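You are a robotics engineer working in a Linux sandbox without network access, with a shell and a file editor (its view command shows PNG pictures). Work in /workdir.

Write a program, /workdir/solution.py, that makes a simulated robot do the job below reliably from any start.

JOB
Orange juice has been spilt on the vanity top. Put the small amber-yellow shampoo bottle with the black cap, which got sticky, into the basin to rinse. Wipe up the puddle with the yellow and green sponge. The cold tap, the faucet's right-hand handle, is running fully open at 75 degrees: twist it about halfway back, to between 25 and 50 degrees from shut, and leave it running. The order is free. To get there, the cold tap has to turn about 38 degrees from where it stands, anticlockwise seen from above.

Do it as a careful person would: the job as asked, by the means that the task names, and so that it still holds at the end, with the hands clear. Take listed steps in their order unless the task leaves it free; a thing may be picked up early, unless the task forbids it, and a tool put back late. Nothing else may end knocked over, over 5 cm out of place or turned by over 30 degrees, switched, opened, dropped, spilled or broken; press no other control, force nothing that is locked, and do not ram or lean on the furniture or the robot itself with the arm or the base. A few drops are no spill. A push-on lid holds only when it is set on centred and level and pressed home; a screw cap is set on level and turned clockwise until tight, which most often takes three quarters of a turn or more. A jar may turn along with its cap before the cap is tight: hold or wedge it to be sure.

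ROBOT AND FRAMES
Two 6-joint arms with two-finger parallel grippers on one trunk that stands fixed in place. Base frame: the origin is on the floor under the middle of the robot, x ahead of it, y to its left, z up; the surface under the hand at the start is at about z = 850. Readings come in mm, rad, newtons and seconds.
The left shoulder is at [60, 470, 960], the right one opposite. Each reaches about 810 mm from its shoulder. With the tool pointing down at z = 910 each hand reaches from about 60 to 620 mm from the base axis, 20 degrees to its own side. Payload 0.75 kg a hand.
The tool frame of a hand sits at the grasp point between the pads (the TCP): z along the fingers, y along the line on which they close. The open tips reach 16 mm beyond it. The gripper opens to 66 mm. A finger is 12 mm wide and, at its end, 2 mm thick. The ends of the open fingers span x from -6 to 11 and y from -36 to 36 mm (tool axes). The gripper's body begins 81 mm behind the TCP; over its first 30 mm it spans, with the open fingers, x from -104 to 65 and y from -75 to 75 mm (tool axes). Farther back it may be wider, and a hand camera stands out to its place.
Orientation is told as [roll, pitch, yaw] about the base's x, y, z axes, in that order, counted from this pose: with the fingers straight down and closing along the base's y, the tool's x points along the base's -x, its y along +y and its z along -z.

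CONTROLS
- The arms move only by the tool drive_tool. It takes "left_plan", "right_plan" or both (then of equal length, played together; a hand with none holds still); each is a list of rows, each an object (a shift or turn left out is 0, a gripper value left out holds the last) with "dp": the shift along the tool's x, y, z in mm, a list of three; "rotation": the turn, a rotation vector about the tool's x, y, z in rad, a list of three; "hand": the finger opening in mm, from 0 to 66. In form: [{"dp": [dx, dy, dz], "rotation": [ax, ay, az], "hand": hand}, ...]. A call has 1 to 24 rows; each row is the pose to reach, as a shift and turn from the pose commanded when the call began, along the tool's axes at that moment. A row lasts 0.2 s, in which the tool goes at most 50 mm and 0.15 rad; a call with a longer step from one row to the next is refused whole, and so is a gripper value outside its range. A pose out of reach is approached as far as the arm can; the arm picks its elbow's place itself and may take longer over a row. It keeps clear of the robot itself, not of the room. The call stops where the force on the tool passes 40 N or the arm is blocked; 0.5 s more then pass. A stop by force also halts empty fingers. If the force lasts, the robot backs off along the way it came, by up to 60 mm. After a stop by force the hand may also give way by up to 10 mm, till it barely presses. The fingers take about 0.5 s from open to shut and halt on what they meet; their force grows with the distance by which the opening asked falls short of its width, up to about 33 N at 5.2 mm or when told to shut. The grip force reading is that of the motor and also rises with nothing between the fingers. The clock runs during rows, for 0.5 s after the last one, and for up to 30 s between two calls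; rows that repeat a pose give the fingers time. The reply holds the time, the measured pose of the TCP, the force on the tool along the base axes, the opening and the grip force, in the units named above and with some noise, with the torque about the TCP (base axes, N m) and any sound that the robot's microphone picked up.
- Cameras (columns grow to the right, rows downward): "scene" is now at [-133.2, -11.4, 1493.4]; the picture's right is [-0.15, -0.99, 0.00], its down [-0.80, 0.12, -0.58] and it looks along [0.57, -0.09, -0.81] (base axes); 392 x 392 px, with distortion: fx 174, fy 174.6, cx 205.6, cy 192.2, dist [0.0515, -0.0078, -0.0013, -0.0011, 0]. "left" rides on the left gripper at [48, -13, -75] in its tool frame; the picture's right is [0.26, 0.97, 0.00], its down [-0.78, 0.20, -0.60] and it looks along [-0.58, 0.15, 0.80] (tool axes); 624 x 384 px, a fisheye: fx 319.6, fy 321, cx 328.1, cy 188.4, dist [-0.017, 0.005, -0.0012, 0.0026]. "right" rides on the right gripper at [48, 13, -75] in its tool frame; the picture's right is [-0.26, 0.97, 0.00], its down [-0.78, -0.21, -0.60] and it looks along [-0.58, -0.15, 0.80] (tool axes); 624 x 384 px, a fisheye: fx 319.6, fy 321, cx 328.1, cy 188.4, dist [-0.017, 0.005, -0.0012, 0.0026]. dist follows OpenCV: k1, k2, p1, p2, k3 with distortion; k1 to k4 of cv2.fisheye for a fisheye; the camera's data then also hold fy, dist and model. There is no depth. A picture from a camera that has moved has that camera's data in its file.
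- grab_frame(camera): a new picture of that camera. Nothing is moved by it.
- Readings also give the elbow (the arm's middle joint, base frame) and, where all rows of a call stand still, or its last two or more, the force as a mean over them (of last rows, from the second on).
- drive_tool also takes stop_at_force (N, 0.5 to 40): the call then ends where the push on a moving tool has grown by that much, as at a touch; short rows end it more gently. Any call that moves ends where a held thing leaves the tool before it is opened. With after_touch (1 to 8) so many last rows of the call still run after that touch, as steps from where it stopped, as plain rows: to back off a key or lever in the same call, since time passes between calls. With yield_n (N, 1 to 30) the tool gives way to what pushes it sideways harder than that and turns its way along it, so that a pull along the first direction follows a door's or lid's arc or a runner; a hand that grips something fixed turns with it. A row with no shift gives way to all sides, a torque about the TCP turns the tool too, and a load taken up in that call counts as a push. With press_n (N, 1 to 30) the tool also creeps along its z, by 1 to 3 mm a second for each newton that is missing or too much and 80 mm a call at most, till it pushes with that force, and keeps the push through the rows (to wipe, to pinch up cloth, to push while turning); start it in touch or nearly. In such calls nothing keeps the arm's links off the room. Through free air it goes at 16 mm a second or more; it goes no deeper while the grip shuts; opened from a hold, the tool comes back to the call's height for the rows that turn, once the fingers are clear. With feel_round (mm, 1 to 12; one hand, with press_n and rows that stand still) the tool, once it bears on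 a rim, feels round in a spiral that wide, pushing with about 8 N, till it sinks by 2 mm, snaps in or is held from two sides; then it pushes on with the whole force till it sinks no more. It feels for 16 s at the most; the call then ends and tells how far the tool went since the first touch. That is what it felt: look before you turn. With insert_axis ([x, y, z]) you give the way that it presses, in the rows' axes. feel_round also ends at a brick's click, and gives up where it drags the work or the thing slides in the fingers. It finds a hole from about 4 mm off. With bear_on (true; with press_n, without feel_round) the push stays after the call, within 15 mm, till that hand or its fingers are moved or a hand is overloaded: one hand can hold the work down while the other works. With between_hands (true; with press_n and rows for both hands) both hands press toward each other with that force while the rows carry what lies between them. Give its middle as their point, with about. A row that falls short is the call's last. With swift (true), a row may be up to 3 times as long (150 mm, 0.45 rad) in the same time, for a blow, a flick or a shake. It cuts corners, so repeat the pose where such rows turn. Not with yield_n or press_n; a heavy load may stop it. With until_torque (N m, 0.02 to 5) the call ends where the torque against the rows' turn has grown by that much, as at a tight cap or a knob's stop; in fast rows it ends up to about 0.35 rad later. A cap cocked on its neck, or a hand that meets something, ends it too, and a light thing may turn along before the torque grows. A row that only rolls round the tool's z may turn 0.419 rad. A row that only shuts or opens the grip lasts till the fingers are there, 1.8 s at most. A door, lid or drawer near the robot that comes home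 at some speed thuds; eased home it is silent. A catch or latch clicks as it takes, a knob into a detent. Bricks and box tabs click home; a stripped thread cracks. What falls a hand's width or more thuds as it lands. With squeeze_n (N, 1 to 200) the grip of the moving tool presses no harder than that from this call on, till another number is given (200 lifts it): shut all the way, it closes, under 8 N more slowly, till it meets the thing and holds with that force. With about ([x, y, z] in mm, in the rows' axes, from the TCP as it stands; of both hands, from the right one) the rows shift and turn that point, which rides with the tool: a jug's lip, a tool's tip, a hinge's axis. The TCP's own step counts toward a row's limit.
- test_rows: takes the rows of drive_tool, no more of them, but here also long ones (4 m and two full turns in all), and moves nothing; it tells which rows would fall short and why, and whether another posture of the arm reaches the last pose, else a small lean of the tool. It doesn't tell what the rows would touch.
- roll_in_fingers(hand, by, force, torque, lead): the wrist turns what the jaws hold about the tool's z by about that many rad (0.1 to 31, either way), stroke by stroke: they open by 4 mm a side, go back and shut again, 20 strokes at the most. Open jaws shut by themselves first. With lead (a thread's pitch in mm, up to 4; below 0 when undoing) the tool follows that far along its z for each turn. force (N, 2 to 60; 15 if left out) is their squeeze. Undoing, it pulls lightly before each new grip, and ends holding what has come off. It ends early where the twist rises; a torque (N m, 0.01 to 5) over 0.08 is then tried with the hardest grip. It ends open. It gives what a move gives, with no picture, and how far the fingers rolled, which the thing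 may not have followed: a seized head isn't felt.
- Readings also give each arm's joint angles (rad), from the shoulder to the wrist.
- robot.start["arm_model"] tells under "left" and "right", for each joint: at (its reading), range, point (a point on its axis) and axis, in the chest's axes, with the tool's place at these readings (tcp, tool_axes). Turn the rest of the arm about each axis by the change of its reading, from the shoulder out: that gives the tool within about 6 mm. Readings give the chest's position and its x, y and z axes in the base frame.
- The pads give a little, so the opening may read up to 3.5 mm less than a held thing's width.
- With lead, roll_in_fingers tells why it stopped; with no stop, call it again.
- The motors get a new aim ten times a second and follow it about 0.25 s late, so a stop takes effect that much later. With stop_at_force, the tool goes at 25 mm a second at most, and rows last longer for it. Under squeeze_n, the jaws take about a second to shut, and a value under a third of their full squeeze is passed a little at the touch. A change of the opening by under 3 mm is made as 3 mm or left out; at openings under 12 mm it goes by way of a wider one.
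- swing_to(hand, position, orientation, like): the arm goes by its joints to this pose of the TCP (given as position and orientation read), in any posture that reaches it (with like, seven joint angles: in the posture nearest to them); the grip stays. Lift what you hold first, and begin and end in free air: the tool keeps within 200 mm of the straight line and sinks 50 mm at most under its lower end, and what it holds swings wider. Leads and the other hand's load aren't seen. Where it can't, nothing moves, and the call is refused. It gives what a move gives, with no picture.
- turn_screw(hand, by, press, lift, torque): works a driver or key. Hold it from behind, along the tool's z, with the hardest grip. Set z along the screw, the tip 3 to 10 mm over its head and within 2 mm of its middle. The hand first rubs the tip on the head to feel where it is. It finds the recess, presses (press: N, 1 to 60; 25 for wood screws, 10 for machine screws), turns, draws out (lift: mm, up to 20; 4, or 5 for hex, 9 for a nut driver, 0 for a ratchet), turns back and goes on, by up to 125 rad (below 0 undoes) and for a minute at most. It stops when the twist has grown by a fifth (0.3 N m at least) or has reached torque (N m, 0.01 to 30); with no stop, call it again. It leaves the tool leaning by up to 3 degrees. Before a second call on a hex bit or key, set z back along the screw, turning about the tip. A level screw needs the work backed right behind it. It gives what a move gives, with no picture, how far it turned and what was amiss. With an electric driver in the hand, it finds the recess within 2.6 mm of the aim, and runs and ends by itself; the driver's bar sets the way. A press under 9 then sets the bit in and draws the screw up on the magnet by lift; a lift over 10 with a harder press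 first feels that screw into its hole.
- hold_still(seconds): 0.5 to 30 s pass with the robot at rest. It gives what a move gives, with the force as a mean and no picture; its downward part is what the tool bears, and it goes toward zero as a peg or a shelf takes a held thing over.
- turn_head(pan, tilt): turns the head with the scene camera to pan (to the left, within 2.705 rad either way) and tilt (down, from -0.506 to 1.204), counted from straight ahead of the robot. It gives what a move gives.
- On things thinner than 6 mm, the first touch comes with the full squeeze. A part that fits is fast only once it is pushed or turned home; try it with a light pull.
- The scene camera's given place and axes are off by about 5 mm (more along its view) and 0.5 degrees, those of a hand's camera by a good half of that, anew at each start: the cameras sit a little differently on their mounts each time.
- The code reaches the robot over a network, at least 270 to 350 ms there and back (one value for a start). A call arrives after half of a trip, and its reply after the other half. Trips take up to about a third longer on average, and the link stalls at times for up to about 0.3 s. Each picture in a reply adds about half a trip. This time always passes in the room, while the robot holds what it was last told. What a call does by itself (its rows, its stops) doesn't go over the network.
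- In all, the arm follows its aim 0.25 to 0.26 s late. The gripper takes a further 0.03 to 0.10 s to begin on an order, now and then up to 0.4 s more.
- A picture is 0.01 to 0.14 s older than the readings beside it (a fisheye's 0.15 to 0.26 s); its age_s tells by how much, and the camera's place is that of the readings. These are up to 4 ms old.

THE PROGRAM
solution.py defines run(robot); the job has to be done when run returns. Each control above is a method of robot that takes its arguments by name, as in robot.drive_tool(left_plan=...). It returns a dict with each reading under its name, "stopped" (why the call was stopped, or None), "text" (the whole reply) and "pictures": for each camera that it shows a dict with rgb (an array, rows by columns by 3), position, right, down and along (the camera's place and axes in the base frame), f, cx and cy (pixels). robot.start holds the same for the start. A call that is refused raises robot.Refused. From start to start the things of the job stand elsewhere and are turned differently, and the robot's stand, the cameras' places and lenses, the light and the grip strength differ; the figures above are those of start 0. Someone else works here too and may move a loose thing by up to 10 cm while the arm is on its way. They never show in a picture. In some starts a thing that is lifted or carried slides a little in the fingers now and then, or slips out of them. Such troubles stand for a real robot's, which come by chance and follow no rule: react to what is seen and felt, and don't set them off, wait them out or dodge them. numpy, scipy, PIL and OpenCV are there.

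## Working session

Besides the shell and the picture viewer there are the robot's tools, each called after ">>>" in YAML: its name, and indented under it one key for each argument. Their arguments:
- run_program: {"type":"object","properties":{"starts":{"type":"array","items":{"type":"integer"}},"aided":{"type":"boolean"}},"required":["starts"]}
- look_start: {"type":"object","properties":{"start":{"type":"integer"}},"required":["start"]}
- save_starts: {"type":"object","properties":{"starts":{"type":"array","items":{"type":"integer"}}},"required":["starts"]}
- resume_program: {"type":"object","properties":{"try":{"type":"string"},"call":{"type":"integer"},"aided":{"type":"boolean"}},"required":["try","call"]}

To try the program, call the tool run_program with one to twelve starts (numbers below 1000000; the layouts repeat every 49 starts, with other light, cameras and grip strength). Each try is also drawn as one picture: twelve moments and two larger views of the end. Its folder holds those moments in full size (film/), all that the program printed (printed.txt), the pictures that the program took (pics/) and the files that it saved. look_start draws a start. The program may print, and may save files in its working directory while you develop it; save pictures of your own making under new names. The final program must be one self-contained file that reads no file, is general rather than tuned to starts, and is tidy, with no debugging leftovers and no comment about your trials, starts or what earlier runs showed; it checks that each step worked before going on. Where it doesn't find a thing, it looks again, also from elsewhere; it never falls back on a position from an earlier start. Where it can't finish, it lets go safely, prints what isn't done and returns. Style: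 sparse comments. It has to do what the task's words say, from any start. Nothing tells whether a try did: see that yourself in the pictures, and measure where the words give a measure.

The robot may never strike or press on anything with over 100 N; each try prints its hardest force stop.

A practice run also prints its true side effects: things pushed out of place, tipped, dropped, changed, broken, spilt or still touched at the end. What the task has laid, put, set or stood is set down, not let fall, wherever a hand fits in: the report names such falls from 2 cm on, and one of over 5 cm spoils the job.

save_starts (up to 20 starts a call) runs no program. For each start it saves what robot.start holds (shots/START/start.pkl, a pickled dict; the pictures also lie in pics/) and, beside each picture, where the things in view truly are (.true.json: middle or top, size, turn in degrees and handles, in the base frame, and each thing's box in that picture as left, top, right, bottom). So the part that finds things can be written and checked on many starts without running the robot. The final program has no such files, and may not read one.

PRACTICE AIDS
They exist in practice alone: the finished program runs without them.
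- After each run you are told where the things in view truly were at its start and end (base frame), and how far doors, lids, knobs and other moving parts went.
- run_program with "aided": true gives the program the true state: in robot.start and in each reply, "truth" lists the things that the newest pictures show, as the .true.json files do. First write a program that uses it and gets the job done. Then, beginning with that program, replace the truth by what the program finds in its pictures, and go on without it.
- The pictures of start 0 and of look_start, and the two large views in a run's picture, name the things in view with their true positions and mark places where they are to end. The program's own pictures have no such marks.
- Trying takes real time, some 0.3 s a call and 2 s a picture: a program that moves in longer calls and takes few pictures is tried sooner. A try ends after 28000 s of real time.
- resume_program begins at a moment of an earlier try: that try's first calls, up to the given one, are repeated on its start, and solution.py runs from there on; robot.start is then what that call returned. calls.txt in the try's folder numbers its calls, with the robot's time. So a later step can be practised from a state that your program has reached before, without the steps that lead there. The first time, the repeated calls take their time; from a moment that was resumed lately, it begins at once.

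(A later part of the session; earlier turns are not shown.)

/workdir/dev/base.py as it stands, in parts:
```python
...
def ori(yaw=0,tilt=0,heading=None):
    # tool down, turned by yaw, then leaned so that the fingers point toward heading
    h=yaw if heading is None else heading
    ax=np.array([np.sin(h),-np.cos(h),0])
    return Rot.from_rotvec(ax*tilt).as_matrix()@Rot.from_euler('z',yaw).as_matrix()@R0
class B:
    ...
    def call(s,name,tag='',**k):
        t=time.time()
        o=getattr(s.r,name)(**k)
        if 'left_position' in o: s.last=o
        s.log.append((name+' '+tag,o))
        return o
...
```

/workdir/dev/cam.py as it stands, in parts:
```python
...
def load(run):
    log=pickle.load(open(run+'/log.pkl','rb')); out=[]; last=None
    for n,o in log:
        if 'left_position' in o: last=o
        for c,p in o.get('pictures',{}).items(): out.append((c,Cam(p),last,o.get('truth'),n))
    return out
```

>>> run_program:
  starts: [3,8]
  aided: true

```text
start 3: the program ran to its end; ended at 66 s after 52 calls; force stops 0; side effects: sponge was laid on the spill, not wiped over it; picture: runs/005_start3/film.png
truly, at the start (base frame, mm): small shampoo bottle middle [363.0, -263.0, 893.0], turned -128.0 degrees; basin top [513.0, 270.0, 682.0], turned -90.0 degrees; sponge middle [348.0, -92.0, 866.0]; cold tap middle [720.0, 210.0, 915.0], turned to 75.0 degrees (shut 0.0, open 75.0); lid middle [363.0, -263.0, 932.0], turned -128.0 degrees; drain stopper middle [513.0, 270.0, 694.0], slid to 0.0 (shut 0.0, open 10.0); sanitiser pump middle [763.0, 62.0, 1059.0], slid to -0.0 (shut 0.0, open 13.0)
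truly, at the end (base frame, mm): small shampoo bottle middle [363.0, -263.0, 893.0], turned -128.0 degrees; basin top [513.0, 270.0, 682.0], turned -90.0 degrees; sponge middle [348.0, -92.0, 866.0]; cold tap middle [720.0, 210.0, 915.0], turned to 75.0 degrees (shut 0.0, open 75.0); lid middle [363.0, -263.0, 932.0], turned -128.0 degrees; hot tap middle [745.0, 354.0, 915.0], turned to 0.0 degrees (shut 0.0, open 75.0); hand sanitiser bottle middle [767.0, 61.0, 941.0], turned -98.0 degrees; sanitiser pump middle [763.0, 62.0, 1059.0], slid to -0.0 (shut 0.0, open 13.0); drain stopper middle [513.0, 270.0, 694.0], slid to 0.0 (shut 0.0, open 10.0)
truly, parts that move: cold tap turns from 0 (shut) to 75 (open) degrees: 75 at the start, 75 to 75 on the way, 75 at the end; drain stopper slides from 0 (shut) to 10 (open) mm: 0 at the start, 0 to 0 on the way, 0 at the end; sanitiser pump slides from 0 (shut) to 13 (open) mm: -0 at the start, -0 to -0 on the way, -0 at the end; hot tap turns from 0 (shut) to 75 (open) degrees: 0 at the start, 0 to 0 on the way, 0 at the end; drain knob slides from 0 (shut) to 30 (open) mm: -0 at the start, -0 to -0 on the way, -0 at the end
 t 9.7
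move right [ 330 -100 1080] err [ 1.6  1.  -2.6] [-0.1 -0.3  0.3] F [-10.9, -15.4, -10.8] w 66.0 None [] t 12.2
move right [ 400 -100 1000] err [-2.5  1.   3.5] [-0.3 -0.1 -0.2] F [-3.9, -4.1, 2.5] w 66.0 None [] t 14.4
move right [ 400 -100  980] err [0.6 0.1 1. ] [ 0.   0.1 -0.3] F [1.8, 3.5, 5.6] w 66.0 None [] t 15.9
move right [ 400 -100 1000] err [-0.1 -0.8 -7.4] [-0.4  0.4  0.1] F [-12.8, -12.6, -7.6] w 66.0 None [] t 17.5
move right [ 380 -100 1000] err [  5.4  -0.5 -11.6] [-1.   1.1  0.1] F [15.7, 18.3, 5.5] w 66.0 None [] t 19.0
move right [ 400 -100 1000] err [-6.3  1.2  3. ] [ 0.4 -0.3  0.1] F [-6.8, -5.7, -7.0] w 66.0 None [] t 20.5
move right [ 400 -100 1000] err [ 1.6  0.1 13.1] [ 1.  -1.1 -0.4] F [-15.2, -15.7, -7.2] w 66.0 None [] t 23.2
move right [ 400 -100 1000] err [2.4 0.4 2.5] [-0.  -0.2 -0.2] F [2.9, 4.1, 6.5] w 66.0 None [] t 25.9
move right [ 400 -100 1000] err [-0.2 -0.6 -6.7] [-0.3  0.5  0.8] F [7.3, 7.0, 5.6] w 66.0 None [] t 31.2
move right [ 480 -150 1000] err [-1.8  0.6  4.1] [ 0.2 -0.1 -0.7] F [-20.7, -15.8, -8.8] w 66.0 None [] t 33.9
move right [ 540 -180  980] err [1.3 0.2 0.6] [ 0.2 -0.3  0.2] F [-20.6, -12.4, -6.3] w 66.0 None [] t 35.8
move right [ 540 -180  900] err [ -4.   -2.2 -19.4] [-1.1  2.   0.4] F [18.2, 11.4, -0.4] w 66.0 None [] t 37.7
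move right [ 540 -180 1000] err [ 0.8 -0.9 -2.4] [ 0.1  0.5 -0.1] F [11.6, 6.3, -1.0] w 66.0 None [] t 39.9
move right [ 560  -80 1000] err [ -2.  -10.1  25.8] [ 1.1 -2.3 -2.9] F [-4.4, -4.4, 1.1] w 66.0 None [] t 42.1
move right [ 330    0 1000] err [  0.9   0.9 -12.8] [-1.1  0.4  0.7] F [1.4, 2.4, -1.3] w 66.0 None [] t 45.2
move right [ 330 -400 1080] err [-0.3  0.4  2.7] [1.  0.1 0.1] F [11.1, 4.7, 4.0] w 66.0 None [] t 49.4
move left [ 330  200 1080] err [-4.2  1.6  1.3] [ 0.  -0.3  0.1] F [-9.8, 11.3, -10.0] w 66.0 None [] t 51.6
move left [ 330   50 1050] err [ 1.1  0.1 -0.5] [0.6 0.1 0.2] F [-14.0, 23.2, -12.3] w 66.0 None [] t 54.1
move left [330   0 980] err [-0.4 -1.1  0.2] [ 0.5 -0.  -0.2] F [-14.3, 26.1, -9.0] w 66.0 None [] t 56.0
move left [330   0 980] err [  0.   -3.1 -10.4] [0.1 0.3 0.3] F [12.2, -22.3, 6.8] w 66.0 None [] t 58.7
move left [ 450  150 1050] err [ 1.2  1.1 -6.5] [ 0.4  1.1 -0.6] F [-6.9, 5.7, -11.3] w 66.0 None [] t 61.6
move left [ 540  170 1020] err [-3.1 -0.4 16.9] [-1.2 -0.8  0.4] F [-19.1, 11.4, -7.1] w 66.0 None [] t 63.7
move left [ 600  200 1000] err [  3.1  -2.2 -19.8] [ 0.7  1.5 -0.2] F [27.9, -14.5, 5.5] w 66.0 None [] t 65.6

start 8: the program ran to its end; ended at 66 s after 52 calls; force stops 0; side effects: sponge was laid on the spill, not wiped over it; picture: runs/005_start8/film.png
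truly, at the start (base frame, mm): small shampoo bottle middle [514.0, -119.0, 893.0], turned -150.0 degrees; basin top [513.0, 220.0, 682.0], turned -90.0 degrees; sponge middle [421.0, -95.0, 866.0]; cold tap middle [720.0, 160.0, 915.0], turned to 75.0 degrees (shut 0.0, open 75.0); lid middle [514.0, -119.0, 932.0], turned -150.0 degrees; drain stopper middle [513.0, 220.0, 694.0], slid to 0.0 (shut 0.0, open 10.0); hot tap middle [745.0, 304.0, 915.0], turned to 0.0 degrees (shut 0.0, open 75.0); drain knob middle [774.0, 228.0, 930.0], slid to -0.0 (shut 0.0, open 30.0)
truly, at the end (base frame, mm): small shampoo bottle middle [514.0, -119.0, 893.0], turned -150.0 degrees; basin top [513.0, 220.0, 682.0], turned -90.0 degrees; sponge middle [421.0, -95.0, 866.0]; cold tap middle [720.0, 160.0, 915.0], turned to 75.0 degrees (shut 0.0, open 75.0); drain knob middle [774.0, 228.0, 930.0], slid to -0.0 (shut 0.0, open 30.0); hand sanitiser bottle middle [767.0, 11.0, 941.0], turned -98.0 degrees; drain stopper middle [513.0, 220.0, 694.0], slid to 0.0 (shut 0.0, open 10.0)
truly, parts that move: cold tap turns from 0 (shut) to 75 (open) degrees: 75 at the start, 75 to 75 on the way, 75 at the end; drain stopper slides from 0 (shut) to 10 (open) mm: 0 at the start, 0 to 0 on the way, 0 at the end; hot tap turns from 0 (shut) to 75 (open) degrees: 0 at the start, 0 to 0 on the way, 0 at the end; drain knob slides from 0 (shut) to 30 (open) mm: -0 at the start, -0 to -0 on the way, -0 at the end; sanitiser pump slides from 0 (shut) to 13 (open) mm: -0 at the start, -0 to -0 on the way, -0 at the end
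t [ 330 -100 1080] err [ 1.9  1.2 -0.9] [-0.3 -0.2  0.1] F [-13.4, -18.6, -12.9] w 66.0 None [] t 11.5
move right [ 400 -100 1000] err [-1.5  2.2  2. ] [-0.4  0.1 -0.4] F [-10.8, -11.3, -1.9] w 66.0 None [] t 13.6
move right [ 400 -100  980] err [1.8 3.  1. ] [ 0.1 -0.3  0.1] F [4.6, 5.7, 7.2] w 66.0 None [] t 15.0
move right [ 400 -100 1000] err [ -0.2  -1.7 -12.8] [-0.8  0.7  0. ] F [-11.7, -11.8, -7.7] w 66.0 None [] t 16.7
move right [ 380 -100 1000] err [ 4.2  0.6 -6.7] [-0.7  0.7 -0.1] F [18.2, 19.9, 5.0] w 66.0 None [] t 18.2
move right [ 400 -100 1000] err [-4.2 -1.7  8. ] [ 0.8 -0.6 -0.1] F [-11.6, -10.6, -8.7] w 66.0 None [] t 19.8
move right [ 400 -100 1000] err [-0.2 -2.2  8.4] [ 0.7 -0.5 -0.3] F [-11.5, -11.6, -4.4] w 66.0 None [] t 22.5
move right [ 400 -100 1000] err [ 1.5 -0.7  0.1] [-0.  -0.1 -0.1] F [-16.0, -17.6, -7.8] w 66.0 None [] t 25.2
move right [ 400 -100 1000] err [-0.1  1.3  0. ] [-0.1  0.1  0.9] F [-12.7, -13.3, -5.4] w 66.0 None [] t 30.4
move right [ 480 -150 1000] err [-2.6 -0.1 -0.2] [ 0.   0.2 -0.7] F [-22.8, -16.7, -8.4] w 66.0 None [] t 33.1
move right [ 540 -180  980] err [ 0.4  1.5 -1.5] [0.2 0.  0.1] F [-24.7, -14.3, -8.3] w 66.0 None [] t 35.0
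move right [ 540 -180  900] err [  0.9  -1.  -15.5] [-0.7  1.6  0.1] F [28.4, 16.7, 1.6] w 66.0 None [] t 36.9
move right [ 540 -180 1000] err [-0.1 -0.8 -1.8] [-0.3  0.1  0. ] F [25.1, 16.3, 7.2] w 66.0 None [] t 39.0
move right [ 560  -80 1000] err [ -3.  -10.7  20.5] [ 0.9 -1.2 -2.6] F [-12.3, -9.7, -3.7] w 66.0 None [] t 41.5
move right [ 330    0 1000] err [  0.2   1.9 -17.1] [-1.1 -0.1  0.1] F [15.3, 26.1, 5.4] w 66.0 None [] t 44.7
move right [ 330 -400 1080] err [ 3.4 -1.9  4.5] [1.3 0.2 0.1] F [13.0, 3.5, 6.3] w 66.0 None [] t 48.8
move left [ 330  200 1080] err [-4.4  4.1  2.7] [-0.1 -0.3  0.2] F [-9.1, 10.3, -8.9] w 66.0 None [] t 51.0
move left [ 330   50 1050] err [-0.8 -1.4 -0.8] [ 0.1 -0.2 -0.1] F [-13.4, 21.1, -11.9] w 66.0 None [] t 53.6
move left [330   0 980] err [1.8 1.2 0.4] [ 0.4 -0.1 -0.2] F [-12.4, 25.5, -7.7] w 66.0 None [] t 55.7
move left [330   0 980] err [ 0.9 -1.4 -1.8] [ 0.2 -0.2  0.6] F [0.1, -0.4, 3.0] w 66.0 None [] t 58.4
move left [ 450  150 1050] err [  0.5  -2.7 -15.3] [ 0.8  1.7 -1.1] F [-6.1, 3.4, -8.5] w 66.0 None [] t 61.1
move left [ 540  170 1020] err [-3.5  0.3 16.2] [-1.  -0.4  0.7] F [-22.6, 13.9, -9.0] w 66.0 None [] t 63.1
move left [ 600  200 1000] err [  3.9  -2.5 -17.4] [0.6 1.4 0.1] F [24.8, -13.1, 4.1] w 66.0 None [] t 65.0
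```

```bash
cd /workdir; cat > dev/kin.py <<'E'
import numpy as np
from scipy.spatial.transform import Rotation as Rot
R0=np.diag([-1.,1,-1]); J6=[0,1,3,4,5,6]
def rv(v): return Rot.from_rotvec(v).as_matrix()
def lg(R): return Rot.from_matrix(R).as_rotvec()
class Kin:
    def __init__(s,start,h):
        m=start['arm_model'][h]; c=np.array(start['chest position'])
        s.at=np.array(m['at'])[J6]; s.pt=np.array(m['point'])[J6]+c; s.ax=np.array(m['axis'])[J6]; s.ax/=np.linalg.norm(s.ax,axis=1,keepdims=True)
        s.tcp=np.array(m['tcp'])+c; s.R=Rot.from_matrix(np.array(m['tool_axes']).T).as_matrix(); s.rng=np.array(m['range'])[J6]
    def fk(s,q,jac=False):
        R=np.eye(3); t=np.zeros(3); A=[];P=[]
        for i in range(6):
            A.append(R@s.ax[i]); P.append(R@s.pt[i]+t)
            r=rv(s.ax[i]*(q[i]-s.at[i])); t=t+R@(s.pt[i]-r@s.pt[i]); R=R@r
        p=R@s.tcp+t
        if not jac: return p,R@s.R
        A=np.array(A);P=np.array(P)
        return p,R@s.R,np.vstack([np.cross(A,p-P).T,A.T])
    def ik(s,p,R,q):
        q=q.copy()
        for _ in range(40):
            a,B,J=s.fk(q,True); e=np.r_[p-a,200*lg(R@B.T)]; J[3:]*=200
            if np.abs(e).max()<1e-3: break
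            d=np.linalg.solve(J.T@J+4*np.eye(6),J.T@e); q+=d*min(1,0.3/np.abs(d).max())
        return q
def pose(o,h): return np.array(o[h+'_position'],float), Rot.from_euler('xyz',o[h+'_orientation']).as_matrix()@R0
E
cat > dev/t2.py <<'E'
import sys; sys.path.insert(0,'dev')
from kin import *
from base import ori
import pickle
np.set_printoptions(precision=1,suppress=True,linewidth=200)
rad=np.radians
seq=[('left',[330,400,1080],0,0),('right',[330,-400,1080],0,0)]+[('right',)+x for x in [([330,-250,1080],0,0),([330,-100,1080],0,0),([400,-100,1000],0,0),([400,-100,980],0,0),([400,-100,1000],0,0),([380,-100,1000],0,0),([400,-100,1000],0,0),
                      ([400,-100,1000],45,0),([400,-100,1000],90,0),([400,-100,1000],-45,0),([480,-150,1000],0,0),([540,-180,980],0,0),([540,-180,900],0,0),([540,-180,1000],0,15),([560,-80,1000],30,20),([330,0,1000],0,0),([330,-400,1080],0,0)]]+[('left',)+x for x in [([330,200,1080],0,0),([330,50,1050],0,0),([330,0,980],0,0),([330,0,980],-45,0),([450,150,1050],0,0),([540,170,1020],-20,10),([600,200,1000],-20,25)]]
for run in ('runs/005_start3','runs/005_start8'):
    log=pickle.load(open(run+'/log.pkl','rb')); st=log[0][1]; last=st
    K={h:Kin(st,h) for h in ('left','right')}
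    cmd={h:pose(st,h) for h in K}
    it=iter(seq)
    for n,o in log[1:]:
        if n.startswith('drive'):
            h,p,y,t=next(it); p0,Q=pose(last,h); R=ori(rad(y),rad(t))
            d=Q.T@(p-p0); r=Q.T@R
            cp,cR=cmd[h]; cmd[h]=(cp+cR@d,cR@r)
            q=np.array(o[h+'_joint angles'])[J6]; q0=np.array(last[h+'_joint angles'])[J6]
            qc=K[h].ik(*cmd[h],q); a,B,J=K[h].fk(q,True); m=pose(o,h)
            J[:3]/=1000; tau=J.T@np.r_[o[h+'_force'],o[h+'_ft_torque']]
            print(h[0],'dq',(q-q0)*1000,'cmd-q',(qc-q)*1000,'tau',tau,'fkerr',a-m[0],lg(B@m[1].T)*1000)
        if 'left_position' in o: last=o
E
python3 dev/t2.py
```

```text
l dq [-654. -489.  428.   14.   49. -657.] cmd-q [ 12.9  -9.9   0.9 -11.7   7.3  16. ] tau [ 0.3 -0.3 -4.3  0.2 -2.9  0. ] fkerr [-0.4 -0.1  0.1] [-1.   1.4 -0.6]
r dq [-809. -589.  707.   10. -128. -808.] cmd-q [  2.6 -13.4   5.3  -9.8   4.3   1.8] tau [-0.  -0.1 -3.8 -0.  -2.8  0.1] fkerr [-0.2 -0.2  0. ] [-1.4  1.1 -0.4]
r dq [ 442.  188. -215.  -12.   16.  433.] cmd-q [  9.8  17.6 -11.  -12.5   1.1   9.2] tau [-0.3  0.9  4.  -0.1  1.8  0. ] fkerr [-0.2  0.2 -0. ] [-0.5 -0.   0.1]
r dq [ 255.  440. -574.   -3.  140.  253.] cmd-q [  3.7  18.3 -21.6  -7.   14.2   7.8] tau [-0.   2.4  5.4  0.1  3.4 -0.1] fkerr [-0.4  0.3 -0.4] [-0.2  2.2  0.6]
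r dq [-107.  150.    5.    0. -152.  -96.] cmd-q [-3.5 16.3 -7.6 -3.  -0.  -3.6] tau [ 0.  -1.   0.8  0.   1.6  0. ] fkerr [-0.2  0.  -0.2] [ 0.4  1.3 -2. ]
r dq [ -8.   5.  67.   5. -74.  -7.] cmd-q [-2.5 12.6  1.5 -3.2 -5.8 -6.2] tau [ 0.5 -2.3 -2.1  0.1 -0.3  0.1] fkerr [ 0.1  0.2 -0.4] [ 0.2 -0.3 -0.9]
r dq [  0.   0. -40.   0.  49.  -7.] cmd-q [ -1.1   9.1 -16.   -4.7   4.8  -2.9] tau [0.4 2.8 5.4 0.2 3.2 0. ] fkerr [-0.3 -0.2  0.1] [ 0.6  0.8 -0.8]
r dq [ 22. -26.  57.   1. -15.  21.] cmd-q [  8.  -28.2   7.7  -6.1  -7.4   9.2] tau [ 0.2 -1.5 -6.1 -0.1 -4.3 -0. ] fkerr [-0.3  0.1  0.2] [-0.9  0.   1. ]
r dq [-10.   0. -49.  -1.  13.  -9.] cmd-q [ -2.1  -6.4 -18.6  -7.7   7.8  -1.1] tau [0.6 2.6 3.3 0.3 1.3 0.1] fkerr [-0.   0.3  0.3] [ 1.4 -0.6 -0.8]
r dq [ -12.    7.  -45.   -2.   21. -789.] cmd-q [-0.7  9.1 -1.6 -7.1  0.9 -6.1] tau [0.2 2.  5.7 0.  4.  0. ] fkerr [-0.2  0.4  0.2] [ 1.8  0.  -0.8]
r dq [   0.   21.    0.   -3.    2. -789.] cmd-q [ 1.   3.4 16.4 -3.6 -8.6 -7. ] tau [ 0.3 -2.6 -2.4  0.2 -0.5  0. ] fkerr [-0.3  0.2  0.2] [ 1.3 -1.5  0. ]
r dq [   0.    0.   31.    6.  -19. 2339.] cmd-q [ 2.9 -4.2  6.4 -6.  -1.6  8.5] tau [-0.3 -2.  -3.2 -0.  -1.6 -0. ] fkerr [0.2 0.3 0.1] [ 1.  -1.  -0.8]
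r dq [-172.  117. -235.   -1.  108. -932.] cmd-q [-1.  -2.5 12.5 -7.5 -9.8 -7. ] tau [-0.   3.1  6.4 -0.1  4.8  0. ] fkerr [-0.4  0.3 -0.8] [-0.5  1.3  0.4]
r dq [-111.  246. -379.    0.  129. -127.] cmd-q [ -0.   -7.6  26.1  -9.  -11.5  -3.1] tau [-0.   2.6  4.3 -0.1  4.4  0.1] fkerr [-0.4  0.6 -0.1] [1.5 0.5 1.7]
r dq [   0.  -40.  412.    0. -326.   -2.] cmd-q [ -0.2 -28.   -0.7  -8.8  -4.5   4. ] tau [ 0.2 -1.1 -4.5 -0.  -3.9  0. ] fkerr [-0.1 -0.   0.2] [-0.   0.1 -1.4]
r dq [  49. -255.   94. -143.  -89.   63.] cmd-q [  5.8 -35.4   5.9 -18.3  -8.6   9.8] tau [-0.2  1.1 -1.9 -0.1 -2.5 -0.1] fkerr [-0.7  0.4 -0.2] [-1.2 -0.1  1.4]
r dq [  85.  302. -625.   62.  147. -411.] cmd-q [   9.7   74.3 -123.9    3.9   53.4  -44.2] tau [-0.6 -1.2 -0.1 -0.3  0.9  0. ] fkerr [-0.2  0.1 -0.1] [0.4 0.3 0.6]
r dq [ 374. -133.  334.   76.  204.  849.] cmd-q [  4.6 -37.5  51.2  -4.6 -22.2 -32.3] tau [ 0.   0.3 -0.5 -0.1 -1.  -0. ] fkerr [-0.7  0.3  0.3] [ 0.7 -0.4  0.5]
r dq [ -810. -1035.  1157.    20.  -143.  -796.] cmd-q [ -9.5  24.2 -24.7 -12.8  -6.3 -46.8] tau [ 0.4 -0.2 -3.9  0.3 -2.9  0.1] fkerr [ 0.4 -0.4 -0. ] [-1.2 -0.2 -1.9]
l dq [ 555.  318. -361.  -15.   40.  556.] cmd-q [  6.6  18.5 -20.5  -6.9  10.5   6.8] tau [-0.3  1.6  5.3 -0.   2.6 -0.1] fkerr [-0.2  0.2 -0.3] [ 1.1  0.9 -0.8]
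l dq [ 206.  492. -630.    0.  148.  208.] cmd-q [  3.7  17.  -19.5  -1.1   5.6  -0.2] tau [-0.4  3.4  6.9 -0.2  5.1 -0. ] fkerr [0.2 0.4 0.3] [-2.3 -0.8  0.6]
l dq [ 54. 190. -99.   0. -89.  47.] cmd-q [ -0.4   1.1   5.1   3.3 -15.3   0.7] tau [-0.3  4.6  7.8 -0.1  6.3 -0. ] fkerr [-0.1  0.4 -0.7] [1.6 1.8 0.4]
l dq [  -1.    0.   33.    6.  -38. -776.] cmd-q [ -2.6 -13.7  -0.3   1.3   2.4  -7.5] tau [ 0.3 -3.1 -6.   0.2 -4.7 -0. ] fkerr [-0.   0.2  0. ] [ 0.6 -0.3  0.7]
l dq [-370. -157.   29.    4.  141.  401.] cmd-q [  0.5 -17.  -14.   -1.5   3.    5.6] tau [-0.   4.6  4.1 -0.1  1.4 -0. ] fkerr [0.  0.3 0.5] [-0.8 -2.2  1.4]
l dq [-109.   94. -130.  -37. -176. -445.] cmd-q [ -1.1   4.6  -0.5  -8.1 -10.1  -4.6] tau [ 0.3  2.6  5.3  0.3  4.9 -0. ] fkerr [0.1 0.6 0.1] [ 0.2 -1.1  1.6]
l dq [ -90.  -31.  289.  -26. -466.  -89.] cmd-q [ -2.  -36.2  11.3 -12.7 -12.7   3.4] tau [ 0.2 -2.5 -7.6  0.  -6.   0.1] fkerr [-0.3  0.  -0.1] [ 0.   1.  -0.7]
l dq [-452. -380.  281.    3.   87. -450.] cmd-q [ -1.4 -12.9   6.9  -4.9   5.2  -2.2] tau [ 0.2 -0.3 -4.   0.2 -2.8  0. ] fkerr [ 0.4 -0.2  0.3] [-0.5 -2.1  0.7]
r dq [-644. -508.  463.    7.   33. -647.] cmd-q [  0.9 -11.   -3.9  -6.7  12.1   3.1] tau [ 0.2 -0.5 -4.9  0.1 -3.2  0. ] fkerr [ 0.1 -0.1  0.2] [-0.2  0.4 -0.6]
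r dq [ 430.  188. -229.   -4.   28.  429.] cmd-q [  8.4  22.2 -17.3  -9.6   5.9  13.1] tau [-0.1  1.1  5.  -0.   2.5 -0. ] fkerr [0.1 0.2 0.4] [-0.8 -1.3  1.3]
r dq [ 260.  447. -585.   -8.  149.  260.] cmd-q [  1.3  20.8 -18.8  -2.4   9.6   6.9] tau [ 0.   2.8  6.5  0.1  4.2 -0.1] fkerr [0.1 0.  0.7] [ 0.8 -0.9  0.1]
r dq [-107.  156.    9.    2. -157.  -96.] cmd-q [ -5.    8.1   4.3  -0.1 -11.3  -6.9] tau [ 0.2  0.6  3.8 -0.   3.4  0. ] fkerr [-0.1 -0.4 -0.3] [-2.2  1.3 -1. ]
r dq [ -5.   1.  66.   1. -81. -14.] cmd-q [ -6.5  -1.1  25.4   2.1 -15.8  -6.2] tau [ 0.3 -3.1 -3.3 -0.  -1.1 -0. ] fkerr [ 0.5 -0.3  0.4] [-0.1 -0.3 -0.8]
r dq [ -3.   0. -21.   2.  44.  -3.] cmd-q [ -5.9 -12.4   1.9   2.4   0.9  -3.6] tau [0.3 3.  5.2 0.  2.9 0. ] fkerr [0.3 0.3 0.5] [ 0.3 -0.3  1.1]
r dq [ 26. -40.  46.   2.  -7.  28.] cmd-q [ -0.1 -39.4  24.    0.8 -11.7   0.3] tau [-0.2 -1.2 -6.5 -0.2 -5.  -0.1] fkerr [-0.1  0.2  0.6] [0.  0.2 1.1]
r dq [-21.  -3. -44.   0.  14. -19.] cmd-q [-3.5 -7.5 -2.2  0.3 -1.3 -7. ] tau [0.7 3.2 5.2 0.2 2.8 0. ] fkerr [-0.2 -0.3  0.6] [-1.3  0.2 -0.9]
r dq [  -7.   12.  -21.    0.    9. -789.] cmd-q [ 0.6 12.6 -8.1 -2.3  1.8 -8.3] tau [0.3 1.5 4.5 0.2 3.4 0. ] fkerr [ 0.3 -0.1  0.5] [ 0.5 -1.1 -0.8]
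r dq [   2.   21.   -7.   -4.    1. -788.] cmd-q [ 2.4 11.2 -5.9 -1.4  0.9 -7.4] tau [-0.1  2.7  6.6  0.   4.5  0.1] fkerr [-0.2  0.1  0.4] [-0.3  0.2  0.1]
r dq [   3.    5.   -8.    4.    6. 2343.] cmd-q [ 1.5  5.1  4.2 -2.5 -5.4  6.2] tau [0.2 1.6 4.7 0.2 3.3 0. ] fkerr [-0.1 -0.1  0.4] [ 0.3  1.2 -0.8]
r dq [-176.  115. -199.    1.   85. -934.] cmd-q [-0.8  9.8 -4.1 -4.7 -4.5 -8.2] tau [0.3 3.1 6.9 0.  5.5 0. ] fkerr [ 0.1 -0.   0.8] [ 0.1 -0.2 -0.5]
r dq [-108.  253. -395.    0.  138. -122.] cmd-q [ -1.5  18.8 -31.4  -7.5  14.2  -8. ] tau [0.3 3.8 5.5 0.2 5.3 0. ] fkerr [-0.   0.2  0.1] [-0.4  0.3 -0.1]
r dq [  -6.  -29.  372.    0. -311.   -5.] cmd-q [  2.4 -34.4  17.9  -9.9 -12.3  -1.4] tau [-0.2 -3.1 -7.5  0.  -6.3  0. ] fkerr [ 0.4 -0.6  0.1] [-1.7 -0.2 -2.2]
r dq [  56. -276.  143. -153. -111.   62.] cmd-q [  5.1 -34.2  12.9 -10.6  -9.3   4.7] tau [ 0.6 -2.5 -7.4 -0.2 -5.8 -0. ] fkerr [ 0.1 -0.1  0.4] [-0.1 -0.6  0.4]
r dq [  79.  319. -644.   80.  167. -417.] cmd-q [  11.1  -77.8  178.7    4.5 -106.8  -31.7] tau [-0.1  1.1  2.2  0.1  2.9  0. ] fkerr [ 0.2 -0.3  1. ] [ 0.7 -2.5 -1.4]
r dq [ 380. -152.  375.   60.  163.  868.] cmd-q [  4.  -36.4  30.   -1.6  -9.  -42.8] tau [-0.2 -2.6 -6.6 -0.2 -6.4  0. ] fkerr [ 0.4 -0.2  0.2] [ 0.5  0.3 -1.5]
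r dq [ -827. -1019.  1114.    33.  -112.  -824.] cmd-q [ -4.1  28.  -30.8 -11.8  -5.5 -49.5] tau [ 0.  -0.5 -4.7  0.  -3.1  0. ] fkerr [ 0.2 -0.3  0.2] [-0.4 -0.1 -1.4]
l dq [ 536.  305. -353.   -5.   37.  536.] cmd-q [  5.9  14.4 -11.8  -5.2   3.5   0.6] tau [-0.3  1.2  4.6 -0.1  2.3  0. ] fkerr [-0.3 -0.2  0.5] [-1.9  0.4 -0.1]
l dq [ 217.  492. -619.   -3.  131.  211.] cmd-q [ -0.8  15.7 -19.1   1.2  11.   -3. ] tau [ 0.   3.3  6.4  0.   4.6 -0.1] fkerr [-0.  -0.2  0.7] [-1.7 -0.  -0.5]
l dq [ 43. 189. -98.  -2. -82.  42.] cmd-q [ 1.8  8.9 -9.8  8.  -0.1  3.3] tau [-1.1  3.5  6.7 -0.4  5.5 -0. ] fkerr [ 0.1  0.3 -0.2] [ 2.   0.7 -0.5]
l dq [   4.    5.   -5.    3.   -6. -768.] cmd-q [-0.  -1.7  6.6  9.8 -4.8 -8.3] tau [ 0.  -1.5 -0.8 -0.1  0.1  0. ] fkerr [-0.4 -0.3  0.7] [-1.2  1.3 -0.9]
l dq [-363. -134.   52.   11.  114.  394.] cmd-q [ -2.3 -23.8  -3.4   2.5  -1.7   9.2] tau [ 0.6  3.4  3.   0.1  0.9 -0. ] fkerr [ 0.1 -0.5 -0.1] [-0.2  1.  -1.9]
l dq [-117.   82. -141.  -37. -159. -439.] cmd-q [ -2.2  -6.8  21.6  -5.3 -27.3  -5.1] tau [ 0.2  3.4  6.4  0.2  5.9 -0. ] fkerr [0.1 0.2 0.2] [-0.7  0.6  0. ]
l dq [ -89.  -37.  290.  -31. -475.  -84.] cmd-q [ -3.2 -40.9  30.3  -4.1 -27.3  -6.1] tau [ 0.3 -1.5 -6.2  0.1 -5.1  0.1] fkerr [0.2 0.2 0.6] [-1.3 -0.9  0.8]
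```

```bash
cd /workdir; cat dev/base.py > solution.py; cat >> solution.py <<'E'
def run(robot):
    b=B(robot); rad=np.radians
    rec=[]
    def go(d=(0,0,0),r=(0,0,0),n=1,h='right',hold=0,**k):
        rows=[{'dp':list(np.array(d,float)*(i+1)/n),'rotation':list(np.array(r,float)*(i+1)/n)} for i in range(n)]
        rows+=[rows[-1]]*hold
        o=b.call('drive_tool',**{h+'_plan':rows},**k)
        rec.append((h,d,r,o)); print(d,r,o[h+'_position'],o[h+'_orientation'],o[h+'_joint angles'],o[h+'_force'],o['stopped'])
    try:
        for i in range(3): go()
        for i in range(8): go((0,0,5))
        for i in range(10): go((0,0,-5))
        b.call('hold_still',seconds=3); go()
        for i in range(8): go((-5,0,0))
        for i in range(8): go((5,0,0))
        for i in range(6): go((0,5,0))
        for i in range(6): go((0,-5,0))
        for k in range(3):
            go((-150,0,0),n=5); go((0,0,60),n=3); go((150,0,0),n=5); go((0,0,-60),n=3)
        for k in range(2):
            go(r=(0,0,0.6),n=5); go(r=(0,0,-0.6),n=5)
            go(r=(0,-0.4,0),n=5); go(r=(0,0.4,0),n=5)
        go((-450,0,0),n=12); go((450,0,0),n=12); go((0,0,30),n=2)
    finally:
        pickle.dump((robot.start,rec),open('rec.pkl','wb'))
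E
```

```text
(no output)
```

>>> run_program:
  starts: [3]

```text
start 3: the program ran to its end; ended at 97 s after 74 calls; force stops 0; side effects: sponge was laid on the spill, not wiped over it; picture: runs/006_start3/film.png
truly, at the start (base frame, mm): small shampoo bottle middle [363.0, -263.0, 893.0], turned -128.0 degrees; basin top [513.0, 270.0, 682.0], turned -90.0 degrees; sponge middle [348.0, -92.0, 866.0]; cold tap middle [720.0, 210.0, 915.0], turned to 75.0 degrees (shut 0.0, open 75.0); lid middle [363.0, -263.0, 932.0], turned -128.0 degrees; drain stopper middle [513.0, 270.0, 694.0], slid to 0.0 (shut 0.0, open 10.0); sanitiser pump middle [763.0, 62.0, 1059.0], slid to -0.0 (shut 0.0, open 13.0)
truly, at the end (base frame, mm): small shampoo bottle middle [363.0, -263.0, 893.0], turned -128.0 degrees; basin top [513.0, 270.0, 682.0], turned -90.0 degrees; sponge middle [348.0, -92.0, 866.0]; cold tap middle [720.0, 210.0, 915.0], turned to 75.0 degrees (shut 0.0, open 75.0); drain stopper middle [513.0, 270.0, 694.0], slid to 0.0 (shut 0.0, open 10.0); lid middle [363.0, -263.0, 932.0], turned -128.0 degrees; sanitiser pump middle [763.0, 62.0, 1059.0], slid to -0.0 (shut 0.0, open 13.0)
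truly, parts that move: cold tap turns from 0 (shut) to 75 (open) degrees: 75 at the start, 75 to 75 on the way, 75 at the end; drain stopper slides from 0 (shut) to 10 (open) mm: 0 at the start, 0 to 0 on the way, 0 at the end; sanitiser pump slides from 0 (shut) to 13 (open) mm: -0 at the start, -0 to -0 on the way, -0 at the end
3.2] None
(0, 0, 60) (0, 0, 0) [387.6, -79.1, 1003.5] [-0.04, 0.033, 0.0] [0.874, 0.616, 0.0, 0.845, 0.0, 1.731, 0.873] [19.7, 22.5, 7.5] None
(150, 0, 0) (0, 0, 0) [242.2, -80.3, 1012.9] [-0.031, 0.014, 0.0] [1.134, 0.272, 0.0, 1.367, 0.0, 1.538, 1.133] [8.0, 17.3, 4.4] None
(0, 0, -60) (0, 0, 0) [240.1, -80.0, 1073.2] [-0.024, 0.01, 0.0] [1.138, 0.271, 0.0, 1.168, 0.0, 1.731, 1.136] [-1.7, -5.8, -8.0] None
(-150, 0, 0) (0, 0, 0) [387.8, -79.1, 1085.5] [-0.002, 0.0, 0.0] [0.873, 0.761, 0.0, 0.291, 0.0, 2.093, 0.873] [-10.2, -9.3, -4.8] None
(0, 0, 60) (0, 0, 0) [388.4, -78.5, 1003.9] [-0.042, 0.033, 0.0] [0.873, 0.627, 0.0, 0.827, 0.0, 1.742, 0.871] [16.2, 20.1, 5.2] None
(150, 0, 0) (0, 0, 0) [241.9, -77.4, 1012.5] [-0.033, 0.014, 0.0] [1.136, 0.281, 0.0, 1.354, 0.0, 1.541, 1.136] [9.3, 16.7, 5.4] None
(0, 0, -60) (0, 0, 0) [239.2, -78.3, 1069.7] [-0.03, 0.014, 0.0] [1.141, 0.278, 0.0, 1.168, 0.0, 1.73, 1.141] [-1.2, -3.1, -7.6] None
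(0, 0, 0) (0, 0, 0.6) [239.5, -78.7, 1071.5] [-0.031, -0.008, -0.592] [1.143, 0.278, 0.0, 1.162, -0.003, 1.733, 1.733] [-0.8, -2.6, -7.5] None
(0, 0, 0) (0, 0, -0.6) [239.3, -78.6, 1071.5] [-0.03, 0.012, -0.004] [1.141, 0.278, 0.0, 1.162, 0.0, 1.733, 1.145] [4.2, 10.3, 1.5] None
(0, 0, 0) (0, -0.4, 0) [238.7, -78.1, 1072.8] [-0.035, -0.388, 0.013] [1.316, 0.176, 0.0, 1.351, -0.382, 1.545, 1.307] [5.9, 17.8, 6.0] None
(0, 0, 0) (0, 0.4, 0) [237.3, -81.8, 1082.4] [-0.002, -0.007, 0.002] [1.145, 0.243, 0.0, 1.178, -0.005, 1.721, 1.141] [-7.1, -15.0, -9.2] None
(0, 0, 0) (0, 0, 0.6) [237.5, -81.7, 1082.9] [-0.005, -0.003, -0.592] [1.143, 0.25, 0.0, 1.166, -0.002, 1.733, 1.733] [-3.6, -8.6, -3.4] None
(0, 0, 0) (0, 0, -0.6) [237.9, -81.0, 1082.5] [-0.007, 0.002, -0.005] [1.143, 0.253, 0.0, 1.162, -0.002, 1.733, 1.147] [-1.5, -5.5, -0.6] None
(0, 0, 0) (0, -0.4, 0) [238.1, -77.1, 1073.0] [-0.035, -0.384, 0.016] [1.318, 0.18, 0.0, 1.347, -0.379, 1.546, 1.304] [4.9, 18.4, 6.1] None
(0, 0, 0) (0, 0.4, 0) [237.1, -81.5, 1083.2] [-0.003, -0.007, 0.004] [1.147, 0.246, 0.0, 1.169, -0.007, 1.726, 1.141] [-6.6, -15.1, -9.9] None
(-450, 0, 0) (0, 0, 0) [392.7, -80.1, 1085.6] [0.005, -0.007, 0.002] [0.864, 0.778, 0.0, 0.255, 0.0, 2.101, 0.862] [-0.9, 0.4, 3.3] None
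(450, 0, 0) (0, 0, 0) [-56.0, -83.7, 1078.1] [-0.004, -0.007, 0.003] [1.864, 0.159, 0.0, 1.309, -0.005, 1.681, 1.859] [4.7, -14.8, -9.0] None
(0, 0, 30) (0, 0, 0) [-57.3, -82.1, 1052.6] [-0.004, -0.007, 0.005] [1.868, 0.159, 0.0, 1.393, -0.005, 1.593, 1.862] [-1.6, 3.6, 6.2] None
```

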